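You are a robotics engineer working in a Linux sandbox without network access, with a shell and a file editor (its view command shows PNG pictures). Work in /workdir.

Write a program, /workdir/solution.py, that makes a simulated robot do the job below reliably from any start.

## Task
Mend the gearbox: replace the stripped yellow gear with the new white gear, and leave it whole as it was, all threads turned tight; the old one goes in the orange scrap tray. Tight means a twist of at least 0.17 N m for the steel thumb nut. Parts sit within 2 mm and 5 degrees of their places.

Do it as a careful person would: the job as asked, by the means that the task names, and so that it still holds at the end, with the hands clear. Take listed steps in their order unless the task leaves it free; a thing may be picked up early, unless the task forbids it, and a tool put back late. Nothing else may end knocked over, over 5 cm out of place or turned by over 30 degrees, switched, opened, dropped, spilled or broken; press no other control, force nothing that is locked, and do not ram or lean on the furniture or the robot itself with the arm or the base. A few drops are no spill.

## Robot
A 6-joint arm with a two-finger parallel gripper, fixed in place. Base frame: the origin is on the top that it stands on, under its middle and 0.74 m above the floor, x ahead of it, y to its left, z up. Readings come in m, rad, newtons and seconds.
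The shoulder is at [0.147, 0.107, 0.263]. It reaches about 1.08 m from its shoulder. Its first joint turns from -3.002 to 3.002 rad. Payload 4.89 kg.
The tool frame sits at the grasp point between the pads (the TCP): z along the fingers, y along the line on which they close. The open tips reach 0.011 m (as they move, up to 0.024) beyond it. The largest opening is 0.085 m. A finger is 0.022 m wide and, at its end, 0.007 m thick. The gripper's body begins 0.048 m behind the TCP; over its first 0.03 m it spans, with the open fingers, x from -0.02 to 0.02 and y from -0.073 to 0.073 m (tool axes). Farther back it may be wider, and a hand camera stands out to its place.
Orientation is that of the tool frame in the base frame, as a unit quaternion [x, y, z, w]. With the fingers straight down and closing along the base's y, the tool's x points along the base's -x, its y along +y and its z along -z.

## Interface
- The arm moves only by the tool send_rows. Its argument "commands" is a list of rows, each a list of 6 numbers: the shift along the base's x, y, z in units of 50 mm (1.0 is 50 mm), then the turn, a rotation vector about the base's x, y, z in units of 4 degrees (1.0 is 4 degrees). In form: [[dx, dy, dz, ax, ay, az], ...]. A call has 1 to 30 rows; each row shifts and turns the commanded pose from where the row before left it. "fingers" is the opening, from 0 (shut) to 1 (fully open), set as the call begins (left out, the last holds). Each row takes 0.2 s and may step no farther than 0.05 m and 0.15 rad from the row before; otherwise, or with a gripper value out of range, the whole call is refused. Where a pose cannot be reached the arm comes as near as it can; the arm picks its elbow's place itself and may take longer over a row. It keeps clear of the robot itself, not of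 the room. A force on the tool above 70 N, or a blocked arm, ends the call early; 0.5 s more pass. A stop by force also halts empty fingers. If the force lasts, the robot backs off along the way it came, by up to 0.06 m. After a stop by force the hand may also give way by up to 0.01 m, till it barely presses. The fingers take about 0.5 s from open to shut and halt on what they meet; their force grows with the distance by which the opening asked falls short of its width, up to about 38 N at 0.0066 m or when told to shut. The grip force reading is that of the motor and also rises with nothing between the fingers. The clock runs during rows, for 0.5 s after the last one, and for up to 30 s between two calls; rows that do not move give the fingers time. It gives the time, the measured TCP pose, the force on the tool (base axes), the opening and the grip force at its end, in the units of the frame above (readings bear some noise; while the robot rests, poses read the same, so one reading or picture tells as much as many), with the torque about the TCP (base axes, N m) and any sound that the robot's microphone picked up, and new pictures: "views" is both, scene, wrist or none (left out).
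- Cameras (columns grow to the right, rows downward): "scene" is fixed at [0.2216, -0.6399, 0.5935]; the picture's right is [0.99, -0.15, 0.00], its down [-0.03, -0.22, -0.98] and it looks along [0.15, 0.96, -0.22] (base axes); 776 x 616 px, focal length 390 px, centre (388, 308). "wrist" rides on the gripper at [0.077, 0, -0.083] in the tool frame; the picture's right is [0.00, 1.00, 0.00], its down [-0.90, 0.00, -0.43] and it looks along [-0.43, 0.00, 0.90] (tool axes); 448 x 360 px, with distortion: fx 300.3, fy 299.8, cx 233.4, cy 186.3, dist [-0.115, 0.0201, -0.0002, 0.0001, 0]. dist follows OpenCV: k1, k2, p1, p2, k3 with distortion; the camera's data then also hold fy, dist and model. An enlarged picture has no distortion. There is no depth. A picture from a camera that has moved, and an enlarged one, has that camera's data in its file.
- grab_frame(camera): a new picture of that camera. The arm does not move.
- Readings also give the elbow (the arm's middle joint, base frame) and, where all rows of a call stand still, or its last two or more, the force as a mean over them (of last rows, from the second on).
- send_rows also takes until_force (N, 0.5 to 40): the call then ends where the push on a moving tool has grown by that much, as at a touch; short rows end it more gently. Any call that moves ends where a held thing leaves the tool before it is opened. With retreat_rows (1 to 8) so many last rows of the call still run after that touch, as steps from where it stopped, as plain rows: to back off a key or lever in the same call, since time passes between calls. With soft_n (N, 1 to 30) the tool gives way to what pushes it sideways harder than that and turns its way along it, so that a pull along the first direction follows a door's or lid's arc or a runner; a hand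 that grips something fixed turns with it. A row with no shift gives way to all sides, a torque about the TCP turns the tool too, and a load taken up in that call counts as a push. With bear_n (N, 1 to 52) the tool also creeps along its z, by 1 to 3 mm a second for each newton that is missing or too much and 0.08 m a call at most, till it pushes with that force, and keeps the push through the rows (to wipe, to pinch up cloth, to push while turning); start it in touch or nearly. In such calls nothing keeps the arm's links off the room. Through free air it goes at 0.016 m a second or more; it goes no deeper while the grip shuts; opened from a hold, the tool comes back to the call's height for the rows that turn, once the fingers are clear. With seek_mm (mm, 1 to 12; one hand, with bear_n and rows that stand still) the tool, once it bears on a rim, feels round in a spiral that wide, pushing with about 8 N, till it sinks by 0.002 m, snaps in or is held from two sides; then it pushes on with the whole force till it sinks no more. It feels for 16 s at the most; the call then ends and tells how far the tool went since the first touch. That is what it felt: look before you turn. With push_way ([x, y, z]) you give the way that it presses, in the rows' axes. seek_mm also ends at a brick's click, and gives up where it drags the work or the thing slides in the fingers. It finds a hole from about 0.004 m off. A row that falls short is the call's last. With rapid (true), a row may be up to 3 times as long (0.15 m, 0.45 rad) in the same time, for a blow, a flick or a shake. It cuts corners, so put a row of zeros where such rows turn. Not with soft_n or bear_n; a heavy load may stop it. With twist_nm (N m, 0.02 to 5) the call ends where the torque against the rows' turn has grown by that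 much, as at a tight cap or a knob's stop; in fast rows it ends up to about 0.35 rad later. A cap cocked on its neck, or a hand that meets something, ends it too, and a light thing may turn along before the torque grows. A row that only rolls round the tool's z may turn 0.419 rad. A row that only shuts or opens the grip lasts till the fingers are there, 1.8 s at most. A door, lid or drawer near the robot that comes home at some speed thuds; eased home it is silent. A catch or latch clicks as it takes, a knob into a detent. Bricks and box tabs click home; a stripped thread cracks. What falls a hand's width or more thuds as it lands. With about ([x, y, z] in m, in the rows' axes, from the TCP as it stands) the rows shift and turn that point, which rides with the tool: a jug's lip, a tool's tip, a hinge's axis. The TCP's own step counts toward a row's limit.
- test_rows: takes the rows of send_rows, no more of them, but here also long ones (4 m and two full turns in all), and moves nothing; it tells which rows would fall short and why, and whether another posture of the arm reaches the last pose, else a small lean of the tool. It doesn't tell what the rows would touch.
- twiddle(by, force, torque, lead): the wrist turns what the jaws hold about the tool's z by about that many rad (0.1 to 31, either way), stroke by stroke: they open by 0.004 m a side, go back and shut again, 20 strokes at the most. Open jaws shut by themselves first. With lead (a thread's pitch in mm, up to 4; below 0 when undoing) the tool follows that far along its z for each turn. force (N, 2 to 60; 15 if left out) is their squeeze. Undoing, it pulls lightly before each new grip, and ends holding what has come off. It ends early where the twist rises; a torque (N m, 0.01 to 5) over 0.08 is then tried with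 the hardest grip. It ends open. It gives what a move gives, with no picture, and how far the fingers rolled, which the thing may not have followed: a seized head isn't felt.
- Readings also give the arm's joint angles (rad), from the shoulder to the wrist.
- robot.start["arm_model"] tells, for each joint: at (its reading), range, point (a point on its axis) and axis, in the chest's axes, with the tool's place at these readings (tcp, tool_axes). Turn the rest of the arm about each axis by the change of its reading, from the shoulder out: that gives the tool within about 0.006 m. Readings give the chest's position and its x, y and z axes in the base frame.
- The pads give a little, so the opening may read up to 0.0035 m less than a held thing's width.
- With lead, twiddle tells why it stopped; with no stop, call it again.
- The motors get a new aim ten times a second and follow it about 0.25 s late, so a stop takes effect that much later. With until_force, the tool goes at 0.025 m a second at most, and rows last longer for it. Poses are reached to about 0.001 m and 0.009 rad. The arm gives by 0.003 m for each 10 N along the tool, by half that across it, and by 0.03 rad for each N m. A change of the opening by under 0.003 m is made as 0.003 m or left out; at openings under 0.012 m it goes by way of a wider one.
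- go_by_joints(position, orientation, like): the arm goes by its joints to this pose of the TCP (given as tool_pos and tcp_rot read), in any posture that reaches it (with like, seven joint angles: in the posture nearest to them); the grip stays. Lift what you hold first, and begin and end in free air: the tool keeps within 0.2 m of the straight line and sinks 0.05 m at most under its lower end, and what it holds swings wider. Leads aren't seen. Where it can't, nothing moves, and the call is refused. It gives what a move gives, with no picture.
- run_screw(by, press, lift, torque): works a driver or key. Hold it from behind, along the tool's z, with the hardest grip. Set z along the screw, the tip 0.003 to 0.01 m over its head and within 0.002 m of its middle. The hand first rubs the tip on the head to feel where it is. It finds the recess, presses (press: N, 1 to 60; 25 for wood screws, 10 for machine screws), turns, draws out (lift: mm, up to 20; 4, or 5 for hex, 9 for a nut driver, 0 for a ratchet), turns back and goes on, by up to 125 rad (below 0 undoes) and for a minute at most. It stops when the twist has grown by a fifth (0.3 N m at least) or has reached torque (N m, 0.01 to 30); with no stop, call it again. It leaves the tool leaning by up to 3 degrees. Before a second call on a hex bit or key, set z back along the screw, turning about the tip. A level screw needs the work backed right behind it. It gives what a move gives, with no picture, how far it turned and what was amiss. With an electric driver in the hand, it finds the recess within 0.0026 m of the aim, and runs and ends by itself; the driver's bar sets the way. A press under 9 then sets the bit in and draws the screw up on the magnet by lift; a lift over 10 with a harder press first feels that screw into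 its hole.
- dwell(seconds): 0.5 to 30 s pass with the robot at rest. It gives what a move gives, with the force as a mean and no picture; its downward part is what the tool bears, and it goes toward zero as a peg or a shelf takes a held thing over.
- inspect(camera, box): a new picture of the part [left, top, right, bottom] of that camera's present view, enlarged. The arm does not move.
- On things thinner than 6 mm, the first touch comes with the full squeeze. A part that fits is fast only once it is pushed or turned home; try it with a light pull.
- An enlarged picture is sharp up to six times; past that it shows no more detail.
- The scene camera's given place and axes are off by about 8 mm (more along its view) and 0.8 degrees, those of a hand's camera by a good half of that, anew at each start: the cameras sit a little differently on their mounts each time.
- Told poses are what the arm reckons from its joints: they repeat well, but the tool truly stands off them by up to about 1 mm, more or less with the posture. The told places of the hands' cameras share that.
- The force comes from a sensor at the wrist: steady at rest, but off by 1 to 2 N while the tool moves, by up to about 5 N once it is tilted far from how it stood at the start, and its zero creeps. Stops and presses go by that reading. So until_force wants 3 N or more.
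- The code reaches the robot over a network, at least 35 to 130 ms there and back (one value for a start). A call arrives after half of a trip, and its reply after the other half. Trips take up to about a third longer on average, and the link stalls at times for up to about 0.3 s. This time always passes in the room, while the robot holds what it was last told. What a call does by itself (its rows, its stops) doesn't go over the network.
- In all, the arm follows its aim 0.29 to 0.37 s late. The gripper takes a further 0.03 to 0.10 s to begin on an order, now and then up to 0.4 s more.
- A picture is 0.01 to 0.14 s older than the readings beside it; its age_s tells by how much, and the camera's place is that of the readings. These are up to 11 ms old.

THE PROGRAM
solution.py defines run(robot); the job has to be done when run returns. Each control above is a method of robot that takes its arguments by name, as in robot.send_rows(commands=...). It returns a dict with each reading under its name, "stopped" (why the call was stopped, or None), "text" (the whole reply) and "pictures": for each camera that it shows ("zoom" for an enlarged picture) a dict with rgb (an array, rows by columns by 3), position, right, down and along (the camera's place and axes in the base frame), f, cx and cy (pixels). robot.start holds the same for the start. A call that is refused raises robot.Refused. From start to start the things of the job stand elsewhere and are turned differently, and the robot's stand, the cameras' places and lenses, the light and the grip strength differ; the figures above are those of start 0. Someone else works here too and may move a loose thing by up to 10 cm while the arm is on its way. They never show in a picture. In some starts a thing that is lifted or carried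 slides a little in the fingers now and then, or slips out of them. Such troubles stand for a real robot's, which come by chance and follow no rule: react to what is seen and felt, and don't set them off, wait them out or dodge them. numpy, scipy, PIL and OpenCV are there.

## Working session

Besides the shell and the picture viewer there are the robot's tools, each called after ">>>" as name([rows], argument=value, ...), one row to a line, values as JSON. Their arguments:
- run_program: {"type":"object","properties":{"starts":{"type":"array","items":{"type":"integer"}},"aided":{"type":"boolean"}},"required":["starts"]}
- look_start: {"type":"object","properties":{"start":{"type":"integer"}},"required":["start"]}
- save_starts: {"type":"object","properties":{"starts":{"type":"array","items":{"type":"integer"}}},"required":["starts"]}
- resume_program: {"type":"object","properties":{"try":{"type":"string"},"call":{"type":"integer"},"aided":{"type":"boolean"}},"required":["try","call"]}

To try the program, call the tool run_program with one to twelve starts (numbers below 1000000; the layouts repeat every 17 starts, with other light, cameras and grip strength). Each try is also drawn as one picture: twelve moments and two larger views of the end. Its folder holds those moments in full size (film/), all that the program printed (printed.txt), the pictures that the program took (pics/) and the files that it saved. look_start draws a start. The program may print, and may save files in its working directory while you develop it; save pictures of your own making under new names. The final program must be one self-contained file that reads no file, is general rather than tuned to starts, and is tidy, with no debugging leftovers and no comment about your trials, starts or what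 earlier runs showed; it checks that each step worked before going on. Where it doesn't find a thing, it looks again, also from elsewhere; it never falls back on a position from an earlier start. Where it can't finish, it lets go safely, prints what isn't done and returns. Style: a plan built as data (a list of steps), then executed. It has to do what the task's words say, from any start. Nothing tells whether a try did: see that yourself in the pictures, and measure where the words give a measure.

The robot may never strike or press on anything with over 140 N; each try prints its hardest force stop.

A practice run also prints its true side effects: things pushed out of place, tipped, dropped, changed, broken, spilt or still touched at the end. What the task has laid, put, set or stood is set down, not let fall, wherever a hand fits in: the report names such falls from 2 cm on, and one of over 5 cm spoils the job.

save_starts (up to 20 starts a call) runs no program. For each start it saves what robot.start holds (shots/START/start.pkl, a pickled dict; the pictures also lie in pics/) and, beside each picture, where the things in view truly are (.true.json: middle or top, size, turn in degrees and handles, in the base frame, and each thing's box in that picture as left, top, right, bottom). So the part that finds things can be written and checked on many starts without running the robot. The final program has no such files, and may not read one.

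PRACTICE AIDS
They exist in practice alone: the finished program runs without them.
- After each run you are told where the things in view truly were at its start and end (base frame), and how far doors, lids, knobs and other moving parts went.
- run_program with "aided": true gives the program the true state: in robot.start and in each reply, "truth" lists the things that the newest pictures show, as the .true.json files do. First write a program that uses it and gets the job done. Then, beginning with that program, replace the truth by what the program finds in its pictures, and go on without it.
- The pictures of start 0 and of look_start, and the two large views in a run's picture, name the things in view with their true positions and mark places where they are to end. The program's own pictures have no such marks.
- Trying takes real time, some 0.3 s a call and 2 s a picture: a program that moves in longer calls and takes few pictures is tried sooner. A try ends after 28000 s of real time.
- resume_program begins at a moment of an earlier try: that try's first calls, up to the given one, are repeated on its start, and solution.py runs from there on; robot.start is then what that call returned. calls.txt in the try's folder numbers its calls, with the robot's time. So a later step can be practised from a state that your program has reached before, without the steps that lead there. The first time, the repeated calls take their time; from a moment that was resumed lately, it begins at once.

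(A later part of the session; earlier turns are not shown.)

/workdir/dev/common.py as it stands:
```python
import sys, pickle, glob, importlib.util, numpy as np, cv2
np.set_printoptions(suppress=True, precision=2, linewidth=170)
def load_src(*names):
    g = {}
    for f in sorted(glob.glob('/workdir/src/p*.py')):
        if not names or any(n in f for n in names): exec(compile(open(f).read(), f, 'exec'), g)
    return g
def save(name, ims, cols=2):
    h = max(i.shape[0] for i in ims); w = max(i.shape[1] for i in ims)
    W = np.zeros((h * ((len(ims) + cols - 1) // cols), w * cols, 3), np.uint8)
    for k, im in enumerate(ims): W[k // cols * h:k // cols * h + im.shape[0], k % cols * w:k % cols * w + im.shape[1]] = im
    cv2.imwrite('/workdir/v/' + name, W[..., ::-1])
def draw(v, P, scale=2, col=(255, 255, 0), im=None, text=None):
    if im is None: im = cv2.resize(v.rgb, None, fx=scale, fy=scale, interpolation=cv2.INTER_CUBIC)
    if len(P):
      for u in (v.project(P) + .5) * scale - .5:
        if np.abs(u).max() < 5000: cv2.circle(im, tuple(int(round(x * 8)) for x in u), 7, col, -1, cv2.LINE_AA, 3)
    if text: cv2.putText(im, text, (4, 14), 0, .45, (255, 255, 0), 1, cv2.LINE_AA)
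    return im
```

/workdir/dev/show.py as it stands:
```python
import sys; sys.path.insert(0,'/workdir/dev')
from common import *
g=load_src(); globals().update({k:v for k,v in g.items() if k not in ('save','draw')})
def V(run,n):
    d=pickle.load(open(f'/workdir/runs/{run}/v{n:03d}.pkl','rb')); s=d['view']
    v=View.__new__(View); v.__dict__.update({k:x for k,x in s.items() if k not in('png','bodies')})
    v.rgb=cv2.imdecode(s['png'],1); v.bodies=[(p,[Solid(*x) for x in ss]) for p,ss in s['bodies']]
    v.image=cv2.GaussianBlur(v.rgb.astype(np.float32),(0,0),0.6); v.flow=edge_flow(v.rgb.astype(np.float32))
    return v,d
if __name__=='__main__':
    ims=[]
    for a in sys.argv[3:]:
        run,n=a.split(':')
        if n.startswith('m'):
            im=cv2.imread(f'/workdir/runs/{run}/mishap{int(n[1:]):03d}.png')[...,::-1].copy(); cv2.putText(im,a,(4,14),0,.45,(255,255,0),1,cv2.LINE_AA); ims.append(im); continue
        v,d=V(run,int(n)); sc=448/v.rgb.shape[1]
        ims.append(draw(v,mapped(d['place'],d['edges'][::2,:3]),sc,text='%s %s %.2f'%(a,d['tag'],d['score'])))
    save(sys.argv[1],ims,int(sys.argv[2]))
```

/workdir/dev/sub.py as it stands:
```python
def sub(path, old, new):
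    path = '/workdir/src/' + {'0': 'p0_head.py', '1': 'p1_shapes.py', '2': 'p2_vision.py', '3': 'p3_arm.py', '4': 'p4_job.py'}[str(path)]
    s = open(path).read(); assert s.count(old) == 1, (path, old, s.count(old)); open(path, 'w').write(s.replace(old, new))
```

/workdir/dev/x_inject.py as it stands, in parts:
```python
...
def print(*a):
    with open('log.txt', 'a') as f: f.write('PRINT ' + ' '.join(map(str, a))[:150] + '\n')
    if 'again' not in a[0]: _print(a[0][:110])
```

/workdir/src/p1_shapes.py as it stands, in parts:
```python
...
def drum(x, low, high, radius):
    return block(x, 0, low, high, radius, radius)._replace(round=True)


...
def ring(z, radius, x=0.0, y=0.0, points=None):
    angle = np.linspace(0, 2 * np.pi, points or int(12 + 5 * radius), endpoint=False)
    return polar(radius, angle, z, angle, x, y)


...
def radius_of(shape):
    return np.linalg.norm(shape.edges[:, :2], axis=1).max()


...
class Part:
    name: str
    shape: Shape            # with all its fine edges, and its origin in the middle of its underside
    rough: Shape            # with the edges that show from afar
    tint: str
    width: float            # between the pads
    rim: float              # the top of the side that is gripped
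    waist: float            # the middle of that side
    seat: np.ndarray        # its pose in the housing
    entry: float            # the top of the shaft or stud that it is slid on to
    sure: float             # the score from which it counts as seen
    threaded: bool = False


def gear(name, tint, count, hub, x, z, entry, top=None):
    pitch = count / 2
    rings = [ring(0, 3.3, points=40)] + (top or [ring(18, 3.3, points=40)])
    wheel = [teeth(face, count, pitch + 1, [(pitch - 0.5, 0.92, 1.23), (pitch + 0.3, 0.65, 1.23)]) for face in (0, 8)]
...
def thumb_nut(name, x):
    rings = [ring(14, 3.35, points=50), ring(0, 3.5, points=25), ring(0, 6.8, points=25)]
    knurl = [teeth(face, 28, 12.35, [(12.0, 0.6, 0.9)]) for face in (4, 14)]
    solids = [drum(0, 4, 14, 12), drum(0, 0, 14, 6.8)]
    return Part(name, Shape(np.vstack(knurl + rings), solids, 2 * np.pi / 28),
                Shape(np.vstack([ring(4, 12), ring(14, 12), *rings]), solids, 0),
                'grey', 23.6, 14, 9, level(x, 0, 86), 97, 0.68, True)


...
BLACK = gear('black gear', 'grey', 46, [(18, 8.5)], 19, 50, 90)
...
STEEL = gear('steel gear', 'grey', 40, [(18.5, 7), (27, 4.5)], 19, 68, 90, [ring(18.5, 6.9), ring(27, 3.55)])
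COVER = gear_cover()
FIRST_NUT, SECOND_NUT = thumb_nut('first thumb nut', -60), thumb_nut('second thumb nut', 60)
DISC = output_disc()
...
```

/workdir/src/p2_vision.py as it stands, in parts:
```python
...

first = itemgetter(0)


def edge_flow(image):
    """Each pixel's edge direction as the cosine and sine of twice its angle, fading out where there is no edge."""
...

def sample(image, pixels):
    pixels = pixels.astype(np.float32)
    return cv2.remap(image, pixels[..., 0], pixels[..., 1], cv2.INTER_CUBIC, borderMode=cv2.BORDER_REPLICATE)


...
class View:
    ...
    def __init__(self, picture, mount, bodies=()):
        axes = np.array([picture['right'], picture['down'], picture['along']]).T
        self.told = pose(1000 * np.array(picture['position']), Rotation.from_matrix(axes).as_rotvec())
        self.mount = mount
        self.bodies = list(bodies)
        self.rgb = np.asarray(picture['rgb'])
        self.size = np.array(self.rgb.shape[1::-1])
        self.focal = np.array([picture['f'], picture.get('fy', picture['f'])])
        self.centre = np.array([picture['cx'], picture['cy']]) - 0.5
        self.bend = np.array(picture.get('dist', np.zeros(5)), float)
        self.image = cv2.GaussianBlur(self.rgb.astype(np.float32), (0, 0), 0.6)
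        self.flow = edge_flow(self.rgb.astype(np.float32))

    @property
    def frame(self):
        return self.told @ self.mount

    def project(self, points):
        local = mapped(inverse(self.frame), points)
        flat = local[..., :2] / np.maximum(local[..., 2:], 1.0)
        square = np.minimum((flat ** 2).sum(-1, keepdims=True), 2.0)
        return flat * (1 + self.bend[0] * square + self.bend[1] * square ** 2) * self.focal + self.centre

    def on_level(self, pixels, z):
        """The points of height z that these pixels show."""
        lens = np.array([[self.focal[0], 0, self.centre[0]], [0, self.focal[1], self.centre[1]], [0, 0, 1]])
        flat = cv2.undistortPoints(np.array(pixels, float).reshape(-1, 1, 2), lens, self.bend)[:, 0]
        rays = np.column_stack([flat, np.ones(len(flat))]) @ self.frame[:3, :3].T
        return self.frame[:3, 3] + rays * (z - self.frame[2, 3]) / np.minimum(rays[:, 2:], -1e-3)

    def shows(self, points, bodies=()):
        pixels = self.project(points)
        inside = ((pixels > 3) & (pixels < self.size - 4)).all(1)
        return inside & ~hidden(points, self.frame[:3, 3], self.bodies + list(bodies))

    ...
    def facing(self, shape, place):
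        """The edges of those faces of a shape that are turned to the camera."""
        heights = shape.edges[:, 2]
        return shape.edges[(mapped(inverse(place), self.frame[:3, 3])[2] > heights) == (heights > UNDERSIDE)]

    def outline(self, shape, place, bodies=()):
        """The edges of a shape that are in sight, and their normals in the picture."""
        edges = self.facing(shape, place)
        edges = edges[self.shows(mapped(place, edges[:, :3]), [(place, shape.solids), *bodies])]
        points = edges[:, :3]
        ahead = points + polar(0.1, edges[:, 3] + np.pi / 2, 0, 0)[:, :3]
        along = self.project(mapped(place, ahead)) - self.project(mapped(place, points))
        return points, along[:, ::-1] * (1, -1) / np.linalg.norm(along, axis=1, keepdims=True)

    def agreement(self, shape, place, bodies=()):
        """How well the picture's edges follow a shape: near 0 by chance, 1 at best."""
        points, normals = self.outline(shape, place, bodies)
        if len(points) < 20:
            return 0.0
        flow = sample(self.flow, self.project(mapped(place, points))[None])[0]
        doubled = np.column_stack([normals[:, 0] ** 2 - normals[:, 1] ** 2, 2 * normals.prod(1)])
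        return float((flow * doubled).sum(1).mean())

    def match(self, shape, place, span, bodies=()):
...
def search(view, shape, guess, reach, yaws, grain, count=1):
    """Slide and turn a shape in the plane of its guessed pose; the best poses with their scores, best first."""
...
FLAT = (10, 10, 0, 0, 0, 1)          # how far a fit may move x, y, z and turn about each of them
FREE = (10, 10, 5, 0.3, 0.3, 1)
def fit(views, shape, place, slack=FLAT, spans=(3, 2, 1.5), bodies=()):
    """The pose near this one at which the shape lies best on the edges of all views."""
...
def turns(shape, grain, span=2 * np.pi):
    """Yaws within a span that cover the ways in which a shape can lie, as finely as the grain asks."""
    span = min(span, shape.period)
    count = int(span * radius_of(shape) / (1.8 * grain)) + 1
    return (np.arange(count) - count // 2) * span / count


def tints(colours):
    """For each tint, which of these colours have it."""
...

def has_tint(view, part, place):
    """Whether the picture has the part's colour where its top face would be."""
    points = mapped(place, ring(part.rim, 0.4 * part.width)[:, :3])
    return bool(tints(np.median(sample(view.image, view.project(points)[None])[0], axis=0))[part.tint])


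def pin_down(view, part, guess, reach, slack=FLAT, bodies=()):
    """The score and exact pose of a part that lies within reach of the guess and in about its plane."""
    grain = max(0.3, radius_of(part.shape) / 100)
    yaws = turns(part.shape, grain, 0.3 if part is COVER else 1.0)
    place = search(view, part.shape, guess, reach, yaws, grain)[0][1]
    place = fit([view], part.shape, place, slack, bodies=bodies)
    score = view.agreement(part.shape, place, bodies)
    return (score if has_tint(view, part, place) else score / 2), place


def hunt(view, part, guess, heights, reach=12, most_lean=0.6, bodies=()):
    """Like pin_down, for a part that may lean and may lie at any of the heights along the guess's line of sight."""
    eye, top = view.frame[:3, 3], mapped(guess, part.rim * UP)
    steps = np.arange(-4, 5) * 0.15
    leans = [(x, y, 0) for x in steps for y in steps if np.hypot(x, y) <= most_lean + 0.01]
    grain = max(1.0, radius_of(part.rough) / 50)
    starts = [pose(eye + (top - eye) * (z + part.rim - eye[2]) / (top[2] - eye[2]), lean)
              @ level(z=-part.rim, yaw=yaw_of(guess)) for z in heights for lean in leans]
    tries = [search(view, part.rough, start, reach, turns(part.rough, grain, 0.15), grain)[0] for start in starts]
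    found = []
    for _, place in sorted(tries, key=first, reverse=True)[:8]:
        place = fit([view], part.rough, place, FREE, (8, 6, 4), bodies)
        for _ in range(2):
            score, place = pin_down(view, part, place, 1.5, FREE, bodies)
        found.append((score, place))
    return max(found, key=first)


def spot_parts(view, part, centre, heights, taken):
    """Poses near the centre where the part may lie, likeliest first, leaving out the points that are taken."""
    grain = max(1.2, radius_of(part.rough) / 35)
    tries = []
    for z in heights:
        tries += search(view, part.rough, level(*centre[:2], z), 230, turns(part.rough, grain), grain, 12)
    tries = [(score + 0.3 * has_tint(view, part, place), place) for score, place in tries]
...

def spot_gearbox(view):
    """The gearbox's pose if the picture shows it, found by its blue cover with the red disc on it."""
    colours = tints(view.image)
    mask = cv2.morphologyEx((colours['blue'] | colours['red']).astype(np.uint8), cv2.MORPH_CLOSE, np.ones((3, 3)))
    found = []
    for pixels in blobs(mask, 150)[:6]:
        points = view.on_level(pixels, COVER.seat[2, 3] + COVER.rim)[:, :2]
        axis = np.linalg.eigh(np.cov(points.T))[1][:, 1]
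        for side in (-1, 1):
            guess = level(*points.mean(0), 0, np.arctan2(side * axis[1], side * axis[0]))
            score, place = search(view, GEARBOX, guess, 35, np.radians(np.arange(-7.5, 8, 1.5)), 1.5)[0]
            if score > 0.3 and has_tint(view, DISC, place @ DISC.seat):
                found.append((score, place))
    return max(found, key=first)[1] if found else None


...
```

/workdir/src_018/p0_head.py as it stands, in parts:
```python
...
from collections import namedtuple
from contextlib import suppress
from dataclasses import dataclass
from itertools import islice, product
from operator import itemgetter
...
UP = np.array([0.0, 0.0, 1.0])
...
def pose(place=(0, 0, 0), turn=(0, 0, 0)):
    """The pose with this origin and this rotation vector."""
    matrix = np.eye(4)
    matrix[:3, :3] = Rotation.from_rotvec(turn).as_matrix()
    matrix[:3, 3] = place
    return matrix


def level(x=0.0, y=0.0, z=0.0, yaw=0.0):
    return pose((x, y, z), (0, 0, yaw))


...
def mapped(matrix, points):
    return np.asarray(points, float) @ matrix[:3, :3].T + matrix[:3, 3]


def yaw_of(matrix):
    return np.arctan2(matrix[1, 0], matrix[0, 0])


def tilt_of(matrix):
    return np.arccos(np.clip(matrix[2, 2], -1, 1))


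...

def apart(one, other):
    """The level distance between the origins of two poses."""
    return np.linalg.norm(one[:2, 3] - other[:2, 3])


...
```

```bash
cd /workdir && PYTHONPATH=dev python - <<'E'
from sub import sub
sub(1, "ring(0, 3.5, points=25), ring(0, 6.8, points=25)]", "ring(0, 3.6, points=25), ring(0, 6.7, points=25)]")
sub(1, "drum(0, 0, 14, 6.8)]", "drum(0, 0, 14, 6.7)]")
sub(1, '''    threaded: bool = False

''', '''    threaded: bool = False

    def middle(self, place):
        return mapped(place, self.waist * UP)

''')
sub(0, '''def apart(one, other):''', '''def unit(vector):
    return vector / np.linalg.norm(vector)


def apart(one, other):''')
s = open('src/p2_vision.py').read()
a, b = s.index('def has_tint'), s.index('def spot_gearbox')
s = s[:a] + '''def has_tint(view, part, place):
    """Whether the picture has the part's colour where the part would be."""
    points = mapped(place, ring(part.rim, 0.4 * part.width)[:, :3])
    return bool(tints(np.median(sample(view.image, view.project(points)[None])[0], axis=0))[part.tint])


def likeness(view, part, place, bodies=()):
    score = view.agreement(part.shape, place, bodies)
    return score if has_tint(view, part, place) else score / 2


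def pin_down(view, part, guess, reach, slack=FLAT, bodies=()):
    """The score and exact pose of a part that lies within reach of the guess and in about its plane."""
    grain = max(0.3, radius_of(part.shape) / 100)
    yaws = turns(part.shape, grain, 0.3 if part is COVER else 1.0)
    place = search(view, part.shape, guess, reach, np.append(yaws, yaws + np.pi) if part is COVER else yaws, grain)[0][1]
    place = fit([view], part.shape, place, slack, bodies=bodies)
    return likeness(view, part, place, bodies), place


def leanings(most, step):
    steps = np.arange(-12, 13) * step
    return [pose(turn=(x, y, 0)) for x in steps for y in steps if np.hypot(x, y) <= most]


FLIP = pose(turn=(np.pi, 0, 0))
SLIGHTLY = leanings(0.31, 0.15)
ANYHOW = [lean @ side for lean in leanings(1.62, 0.2) for side in (np.eye(4), FLIP)]


def slide(view, flow, shape, place, reach):
    """Slide a shape's outline over the picture's edge flow at half size; the best score and the pose there."""
    points, normals = view.outline(shape, place)
    if len(points) < 20:
        return 0.0, place
    eye, middle = view.frame[:3, 3], mapped(place, points.mean(0))
    spread = int(reach * view.focal[0] / np.linalg.norm(middle - eye) / 2)
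    cells = np.rint((view.project(mapped(place, points)) - 0.5) / 2).astype(int)
    (left, top), (wide, high) = cells.min(0), np.ptp(cells, axis=0) + 1
    stamp = np.zeros((high, wide, 2), np.float32)
    np.add.at(stamp, (cells[:, 1] - top, cells[:, 0] - left), doubled(normals) / len(points))
    window = cv2.copyMakeBorder(flow, *[spread] * 4, cv2.BORDER_CONSTANT)[top:, left:][:high + 2 * spread, :wide + 2 * spread]
    _, score, _, peak = cv2.minMaxLoc(cv2.matchTemplate(window, stamp, cv2.TM_CCORR))
    found = view.on_level([view.project(middle) + 2 * (np.array(peak) - spread)], middle[2])[0]
    return score, pose(eye, np.cross(unit(middle - eye), unit(found - eye))) @ pose(-eye) @ place


def hunt(view, part, guess, leans, depths, reach, bodies=()):
    """Scores and poses, best first, of a part near the guess that has one of the leans and may be nearer or farther."""
    flow = edge_flow(cv2.resize(view.image, None, fx=0.5, fy=0.5, interpolation=cv2.INTER_AREA))
    middle = part.middle(guess)
    sight = unit(middle - view.frame[:3, 3])
    starts = [pose(middle + depth * sight) @ lean @ level(z=-part.waist, yaw=yaw_of(guess) + yaw)
              for lean in leans if abs(lean[:3, 2] @ sight) > 0.4
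              for depth in depths for yaw in turns(part.rough, 2.5, 0.15)]
    found = []
    for _, place in sorted((slide(view, flow, part.rough, start, reach) for start in starts), key=first)[-8:]:
        place = fit([view], part.rough, place, FREE, (8, 6, 4), bodies)
        for _ in range(2):
            score, place = pin_down(view, part, place, 1.5, FREE, bodies)
        found.append((score, place))
    return sorted(found, key=first, reverse=True)


def make_out(views, part, guess, bodies):
    """The score and pose of a part that lies in any way near the guess; two of the views have to agree on it."""
    found = []
    for view in views:
        for _, place in hunt(view, part, guess, ANYHOW, (-24, -8, 8, 24), 35, bodies)[:3]:
            if abs(place[:3, 2] @ unit(place[:3, 3] - view.frame[:3, 3])) > 0.3:
                place = fit(views, part.rough, place, FREE, (8, 6, 4), bodies)
                place = fit(views, part.shape, pin_down(view, part, place, 1, bodies=bodies)[1], FREE, bodies=bodies)
                found.append((sorted(likeness(each, part, place, bodies) for each in views)[-2], place))
    score, place = max(found, key=first, default=(0.0, guess))
    if part in (COVER, DISC) and place[2, 2] < 0:       # their two faces are alike
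        place = place @ FLIP @ level(z=-part.rim)
    return score, place


def spot_parts(view, part, centre, heights, taken):
    """Poses near the centre where the part may lie level, likeliest first, leaving out the points that are taken."""
    grain = max(1.2, radius_of(part.rough) / 35)
    tries = []
    for z in heights:
        tries += search(view, part.rough, level(*centre[:2], z), 230, turns(part.rough, grain), grain, 12)
    tries = [(score + 0.3 * has_tint(view, part, place), place) for score, place in tries]
    eye, spots = view.frame[:3, 3], []
    sights = [unit(point - eye) for point in taken]
    for _, place in sorted(tries, key=first, reverse=True):
        top = mapped(place, part.rim * UP)
        if view.shows(top[None])[0] and all(np.linalg.norm(unit(top - eye) - other) > 0.025 for other in sights):
            sights.append(unit(top - eye))
            spots.append(place)
    return spots


''' + s[b:]
open('src/p2_vision.py', 'w').write(s)
sub(2, '''        doubled = np.column_stack([normals[:, 0] ** 2 - normals[:, 1] ** 2, 2 * normals.prod(1)])
        return float((flow * doubled).sum(1).mean())
''', '''        return float((flow * doubled(normals)).sum(1).mean())
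''')
sub(2, '''def sample(image, pixels):''', '''def doubled(normals):
    return np.column_stack([normals[:, 0] ** 2 - normals[:, 1] ** 2, 2 * normals.prod(1)])


def sample(image, pixels):''')
E
cat > /tmp/c.py <<'E'
import sys,time; sys.path.insert(0,'/workdir/dev')
from show import *
ims=[]
for r,n,part in (('018_start117',26,FIRST_NUT),('018_start115',31,FIRST_NUT),('018_start129',41,STEEL),('018_start114',47,BLACK),('018_start113',48,BLACK),('017_start107',66,COVER)):
    v,d=V(r,n); t=time.time()
    g=level(*d['place'][:3,3]+(6,-5,4),yaw_of(d['place'])+.05)
    f=hunt(v,part,g,ANYHOW,(-24,-8,8,24),20)
    print(r,'%.1fs'%(time.time()-t),[(round(s,2),round(np.degrees(tilt_of(p))),part.middle(p).round().tolist()) for s,p in f[:4]])
    ims.append(draw(v,mapped(f[0][1],v.outline(part.shape,f[0][1])[0]),448/v.rgb.shape[1],text='%.2f'%f[0][0]))
save('h.png',ims,3)
E
python /tmp/c.py
```

```text
018_start117 3.3s [(0.88, 33, [445.0, 81.0, 21.0]), (0.88, 33, [445.0, 81.0, 21.0]), (0.88, 33, [445.0, 81.0, 21.0]), (0.88, 33, [445.0, 81.0, 21.0])]
018_start115 3.9s [(0.99, 31, [438.0, 140.0, 20.0]), (0.99, 31, [438.0, 140.0, 20.0]), (0.99, 31, [438.0, 140.0, 20.0]), (0.99, 31, [438.0, 140.0, 20.0])]
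018_start129 3.6s [(0.76, 130, [93.0, -631.0, 25.0]), (0.32, 135, [90.0, -634.0, 27.0]), (0.3, 135, [94.0, -631.0, 11.0]), (0.29, 137, [90.0, -634.0, 19.0])]
018_start114 4.0s [(0.29, 16, [648.0, 50.0, 24.0]), (0.25, 25, [649.0, 52.0, 31.0]), (0.22, 20, [649.0, 51.0, 35.0]), (0.2, 150, [648.0, 52.0, 57.0])]
018_start113 3.8s [(0.87, 179, [627.0, 3.0, 21.0]), (0.87, 179, [627.0, 3.0, 21.0]), (0.87, 179, [627.0, 3.0, 21.0]), (0.54, 14, [628.0, 3.0, 19.0])]
017_start107 9.0s [(0.96, 12, [503.0, 27.0, 16.0]), (0.96, 12, [503.0, 27.0, 16.0]), (0.96, 12, [503.0, 27.0, 16.0]), (0.96, 12, [503.0, 27.0, 16.0])]
```

```bash
cd /workdir && cat > /tmp/d.py <<'E'
import sys,time; sys.path.insert(0,'/workdir/dev')
from show import *
v,d=V('018_start114',47); part=BLACK
best=[]
for z in np.arange(8,22,2.):
  for az in np.radians(np.arange(0,360,20)):
    p=pose((651,53,z+9),0.227*np.array([np.cos(az),np.sin(az),0]))@level(z=-9)
    s,p=pin_down(v,part,p,5,FREE); best.append((s,p))
best.sort(key=first,reverse=True)
for s,p in best[:5]: print(round(s,2),part.middle(p),np.degrees(tilt_of(p)))
s,p=best[0]
print('rough',v.agreement(part.rough,p), 'power30',)
ims=[draw(v,mapped(p,v.outline(part.shape,p)[0]),896/v.rgb.shape[1])]
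ims.append(cv2.resize((np.linalg.norm(v.flow,axis=2)*255).astype(np.uint8),(896,720))[...,None].repeat(3,2))
save('h.png',ims,2); print(v.rgb.shape, np.median(v.rgb[150:200,150:170],axis=(0,1)))
E
python /tmp/d.py
```

```text
0.73 [649.77  51.86  16.25] 13.101568779816125
0.73 [649.76  51.85  16.31] 13.123270249536363
0.73 [649.77  51.86  16.23] 13.089723753570864
0.73 [649.77  51.86  16.25] 13.092006217990377
0.73 [649.75  51.85  16.35] 13.14624648106287
rough -0.033992236457251475 power30
(358, 448, 3) [44. 45. 41.]
```

View /workdir/v/h.png

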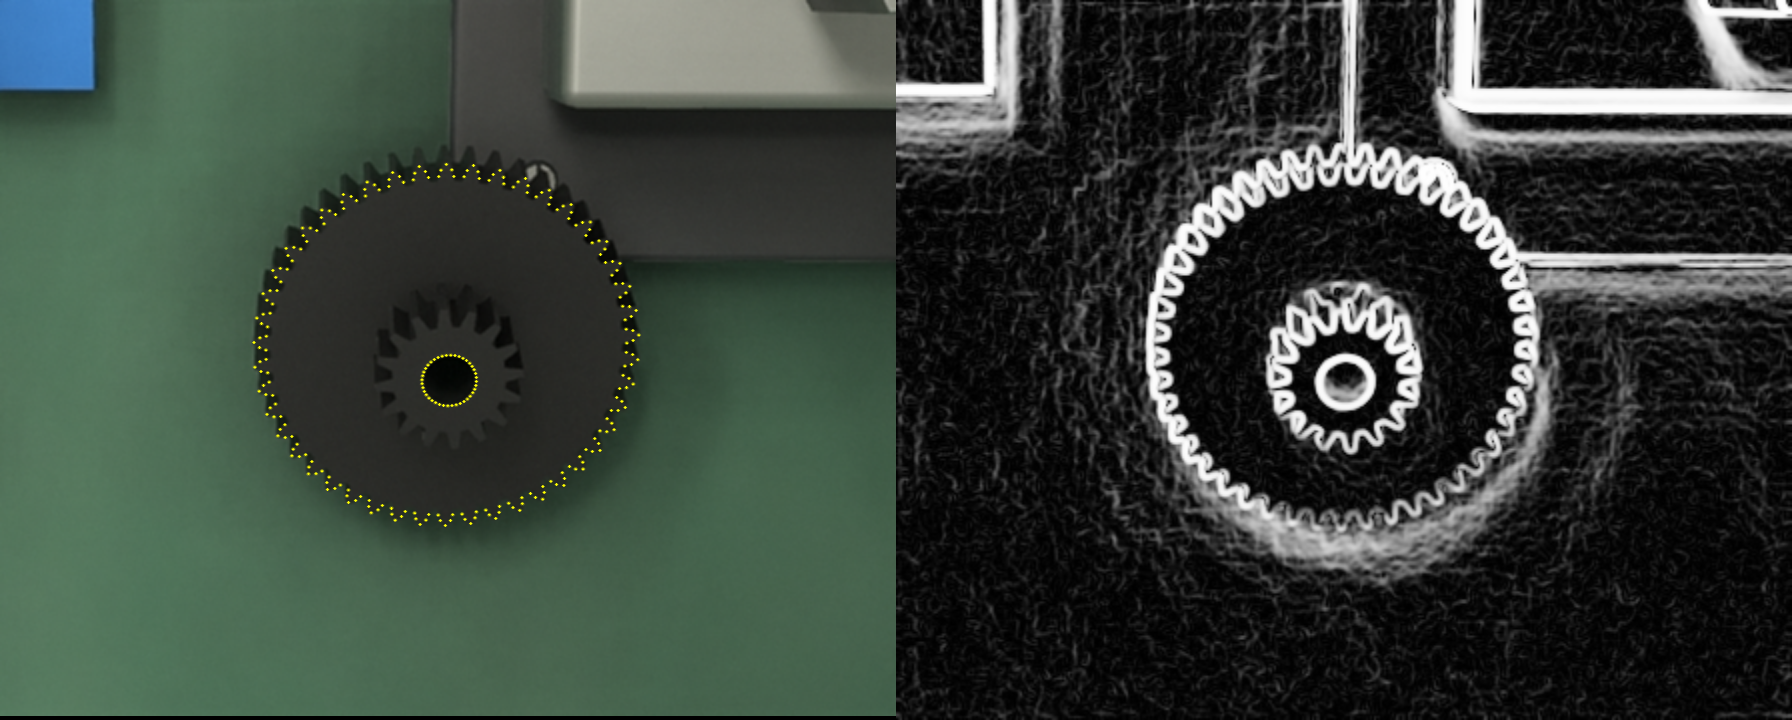

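```bash
cd /workdir && PYTHONPATH=dev python - <<'E'
from sub import sub
sub(0, "from contextlib import suppress\n", "from contextlib import suppress\nfrom copy import copy\n")
sub(2, '''        self.flow = edge_flow(self.rgb.astype(np.float32))

''', '''        self.flow = edge_flow(self.rgb.astype(np.float32))
        self.sharp = True

    def coarse(self, point):
        """A smaller copy, in which the teeth of a wheel at this point melt into a smooth side."""
        small, scale = copy(self), min(1.0, np.linalg.norm(point - self.frame[:3, 3]) / self.focal[0] / COARSE_PIXEL)
        small.image = cv2.resize(self.image, None, fx=scale, fy=scale, interpolation=cv2.INTER_AREA)
        small.flow, small.size, small.sharp = edge_flow(small.image), np.array(small.image.shape[1::-1]), False
        small.focal, small.centre = scale * self.focal, scale * (self.centre + 0.5) - 0.5
        return small

''')
sub(2, '''        edges = self.facing(shape, place)
        edges = edges[''', '''        edges = self.facing(shape, place) if self.sharp else shape.edges
        edges = edges[''')
sub(2, "first = itemgetter(0)\n", "first = itemgetter(0)\nCOARSE_PIXEL = 1.0\n")
s = open('src/p2_vision.py').read()
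a, b = s.index('def slide'), s.index('def spot_parts')
s = s[:a] + '''def slide(view, shape, place, reach):
    """Slide a shape's outline across the picture; the best score and the pose there."""
    points, normals = view.outline(shape, place)
    if len(points) < 20:
        return 0.0, place
    eye, middle = view.frame[:3, 3], mapped(place, points.mean(0))
    spread = int(reach * view.focal[0] / np.linalg.norm(middle - eye))
    cells = np.rint(view.project(mapped(place, points))).astype(int)
    (left, top), (wide, high) = cells.min(0), np.ptp(cells, axis=0) + 1
    stamp = np.zeros((high, wide, 2), np.float32)
    np.add.at(stamp, (cells[:, 1] - top, cells[:, 0] - left), doubled(normals) / len(points))
    flow = cv2.copyMakeBorder(view.flow, *[spread] * 4, cv2.BORDER_CONSTANT)
    window = flow[top:top + high + 2 * spread, left:left + wide + 2 * spread]
    _, score, _, peak = cv2.minMaxLoc(cv2.matchTemplate(window, stamp, cv2.TM_CCORR))
    found = view.on_level([view.project(middle) + peak - spread], middle[2])[0]
    return score, pose(eye, np.cross(unit(middle - eye), unit(found - eye))) @ pose(-eye) @ place


def hunt(view, part, guess, leans, depths, reach, count, bodies=()):
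    """The likeliest rough poses of a part near the guess that has one of the leans and may be nearer or farther."""
    middle = part.middle(guess)
    view, sight = view.coarse(middle), unit(middle - view.frame[:3, 3])
    starts = [pose(middle + depth * sight) @ lean @ level(z=-part.waist, yaw=yaw_of(guess) + yaw)
              for lean in leans if abs(lean[:3, 2] @ sight) > 0.3
              for depth in depths for yaw in turns(part.rough, 2.5, 0.15)]
    tries = sorted((slide(view, part.rough, start, reach) for start in starts), key=first)
    return [fit([view], part.rough, place, FREE, bodies=bodies) for _, place in tries[-count:]]


def make_out(views, part, guess, bodies):
    """The score and pose of a part that lies in any way near the guess; two of the views have to agree on it."""
    coarse, tries, found = [view.coarse(part.middle(guess)) for view in views], [], []
    for view in views:
        for place in hunt(view, part, guess, ANYHOW, (-24, 0, 24), 35, 6, bodies):
            place = fit(coarse, part.rough, place, FREE, (8, 5, 3, 2), bodies)
            tries.append((sum(each.agreement(part.rough, place, bodies) for each in coarse), place))
    for _, rough in sorted(tries, key=first)[-4:]:
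        for place in (rough, rough @ FLIP @ level(z=-2 * part.waist)):
            front = max(views, key=lambda view: abs(place[:3, 2] @ unit(place[:3, 3] - view.frame[:3, 3])))
            place = fit(views, part.shape, pin_down(front, part, place, 1, bodies=bodies)[1], FREE, bodies=bodies)
            found.append((sorted(likeness(view, part, place, bodies) for view in views)[-2], place))
    score, place = max(found, key=first)
    if part in (COVER, DISC) and place[2, 2] < 0:       # their two faces are alike
        place = place @ FLIP @ level(z=-2 * part.waist)
    return score, place


''' + s[b:]
open('src/p2_vision.py', 'w').write(s)
E
cat > /tmp/c.py <<'E'
import sys,time; sys.path.insert(0,'/workdir/dev')
from show import *
for cp in (0.8,1.0,1.3):
  g['COARSE_PIXEL']=cp
  for r,n,part in (('018_start117',26,FIRST_NUT),('018_start115',31,FIRST_NUT),('018_start129',41,STEEL),('018_start114',47,BLACK),('018_start113',48,BLACK),('017_start107',66,COVER)):
    v,d=V(r,n); v.sharp=True; t=time.time()
    gg=level(*d['place'][:3,3]+(6,-5,4),yaw_of(d['place'])+.05)
    f=hunt(v,part,gg,ANYHOW,(-24,0,24),20,5); c=v.coarse(gg[:3,3])
    print(cp,r,'%.1fs'%(time.time()-t),[(round(c.agreement(part.rough,p),2),round(np.degrees(tilt_of(p))),part.middle(p).round().astype(int).tolist()) for p in f[::-1]])
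E
sed -i 's/v.flow=edge_flow(v.rgb.astype(np.float32))/v.flow=edge_flow(v.rgb.astype(np.float32)); v.sharp=True/' dev/show.py; python /tmp/c.py
```

```text
0.8 018_start117 3.0s [(0.98, 22, [445, 81, 15]), (0.98, 24, [446, 82, 14]), (0.98, 22, [443, 81, 21]), (0.98, 21, [445, 81, 15]), (0.98, 25, [446, 82, 15])]
0.8 018_start115 2.3s [(0.98, 27, [438, 137, 13]), (0.99, 22, [436, 140, 20]), (0.98, 24, [438, 137, 13]), (0.98, 18, [438, 138, 13]), (0.98, 27, [438, 137, 13])]
0.8 018_start129 2.1s [(0.78, 129, [93, -630, 28]), (0.78, 129, [93, -630, 27]), (0.78, 130, [93, -630, 23]), (0.72, 130, [92, -631, 36]), (0.76, 130, [92, -630, 30])]
0.8 018_start114 1.7s [(0.79, 10, [648, 51, 28]), (0.66, 163, [650, 52, 32]), (0.73, 165, [649, 51, 38]), (0.76, 5, [647, 50, 48]), (0.64, 168, [650, 52, 32])]
0.8 018_start113 1.9s [(0.7, 13, [624, 6, 30]), (0.71, 174, [620, 9, 45]), (0.69, 171, [620, 9, 44]), (0.74, 11, [620, 9, 44]), (0.61, 18, [620, 11, 53])]
0.8 017_start107 8.3s [(0.97, 5, [503, 26, 14]), (0.97, 5, [503, 26, 14]), (0.97, 5, [503, 26, 14]), (0.97, 5, [503, 26, 14]), (0.97, 5, [503, 26, 14])]
1.0 018_start117 1.5s [(1.0, 24, [446, 82, 13]), (1.0, 22, [446, 82, 13]), (1.0, 24, [446, 82, 14]), (1.0, 21, [446, 82, 13]), (1.0, 25, [446, 82, 13])]
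1.0 018_start115 1.3s [(0.87, 25, [435, 139, 20]), (1.0, 27, [438, 137, 12]), (1.0, 23, [438, 137, 12]), (1.0, 25, [437, 140, 20]), (1.0, 27, [437, 139, 20])]
1.0 018_start129 1.6s [(0.87, 129, [93, -630, 27]), (0.87, 129, [93, -630, 28]), (0.87, 129, [93, -630, 26]), (0.86, 129, [92, -630, 35]), (0.88, 129, [93, -630, 27])]
1.0 018_start114 1.5s [(0.86, 9, [648, 51, 28]), (0.75, 4, [646, 50, 52]), (0.77, 158, [648, 51, 40]), (0.74, 163, [648, 51, 43]), (0.87, 6, [648, 51, 34])]
1.0 018_start113 1.6s [(0.78, 159, [632, 0, 9]), (0.75, 162, [628, 1, 19]), (0.79, 172, [632, 0, 9]), (0.79, 164, [630, 0, 13]), (0.79, 158, [633, 0, 8])]
1.0 017_start107 6.6s [(0.97, 5, [503, 26, 14]), (0.97, 5, [503, 27, 14]), (0.97, 5, [503, 27, 14]), (0.97, 5, [503, 27, 14]), (0.97, 5, [503, 27, 14])]
1.3 018_start117 1.2s [(1.01, 22, [446, 82, 13]), (1.01, 24, [446, 82, 13]), (1.01, 22, [443, 81, 21]), (1.01, 24, [446, 82, 13]), (1.01, 24, [443, 81, 21])]
1.3 018_start115 1.2s [(1.0, 27, [437, 139, 20]), (1.0, 27, [438, 137, 12]), (0.96, 22, [436, 139, 19]), (1.0, 18, [438, 137, 12]), (1.0, 25, [437, 140, 19])]
1.3 018_start129 1.3s [(0.89, 129, [93, -630, 28]), (0.89, 129, [92, -630, 28]), (0.88, 129, [93, -630, 26]), (0.89, 129, [92, -630, 28]), (0.89, 129, [92, -630, 28])]
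1.3 018_start114 1.3s [(0.86, 6, [648, 51, 30]), (0.79, 4, [646, 50, 52]), (0.73, 176, [649, 51, 31]), (0.7, 177, [646, 50, 52]), (0.86, 5, [648, 51, 32])]
1.3 018_start113 1.3s [(0.86, 163, [630, 0, 14]), (0.84, 158, [632, 0, 12]), (0.86, 170, [630, 1, 14]), (0.79, 17, [628, 1, 18]), (0.85, 164, [630, 0, 15])]
1.3 017_start107 5.4s [(0.97, 5, [503, 27, 14]), (0.97, 5, [503, 27, 14]), (0.97, 5, [503, 27, 14]), (0.97, 5, [503, 27, 14]), (0.97, 5, [503, 27, 14])]
```

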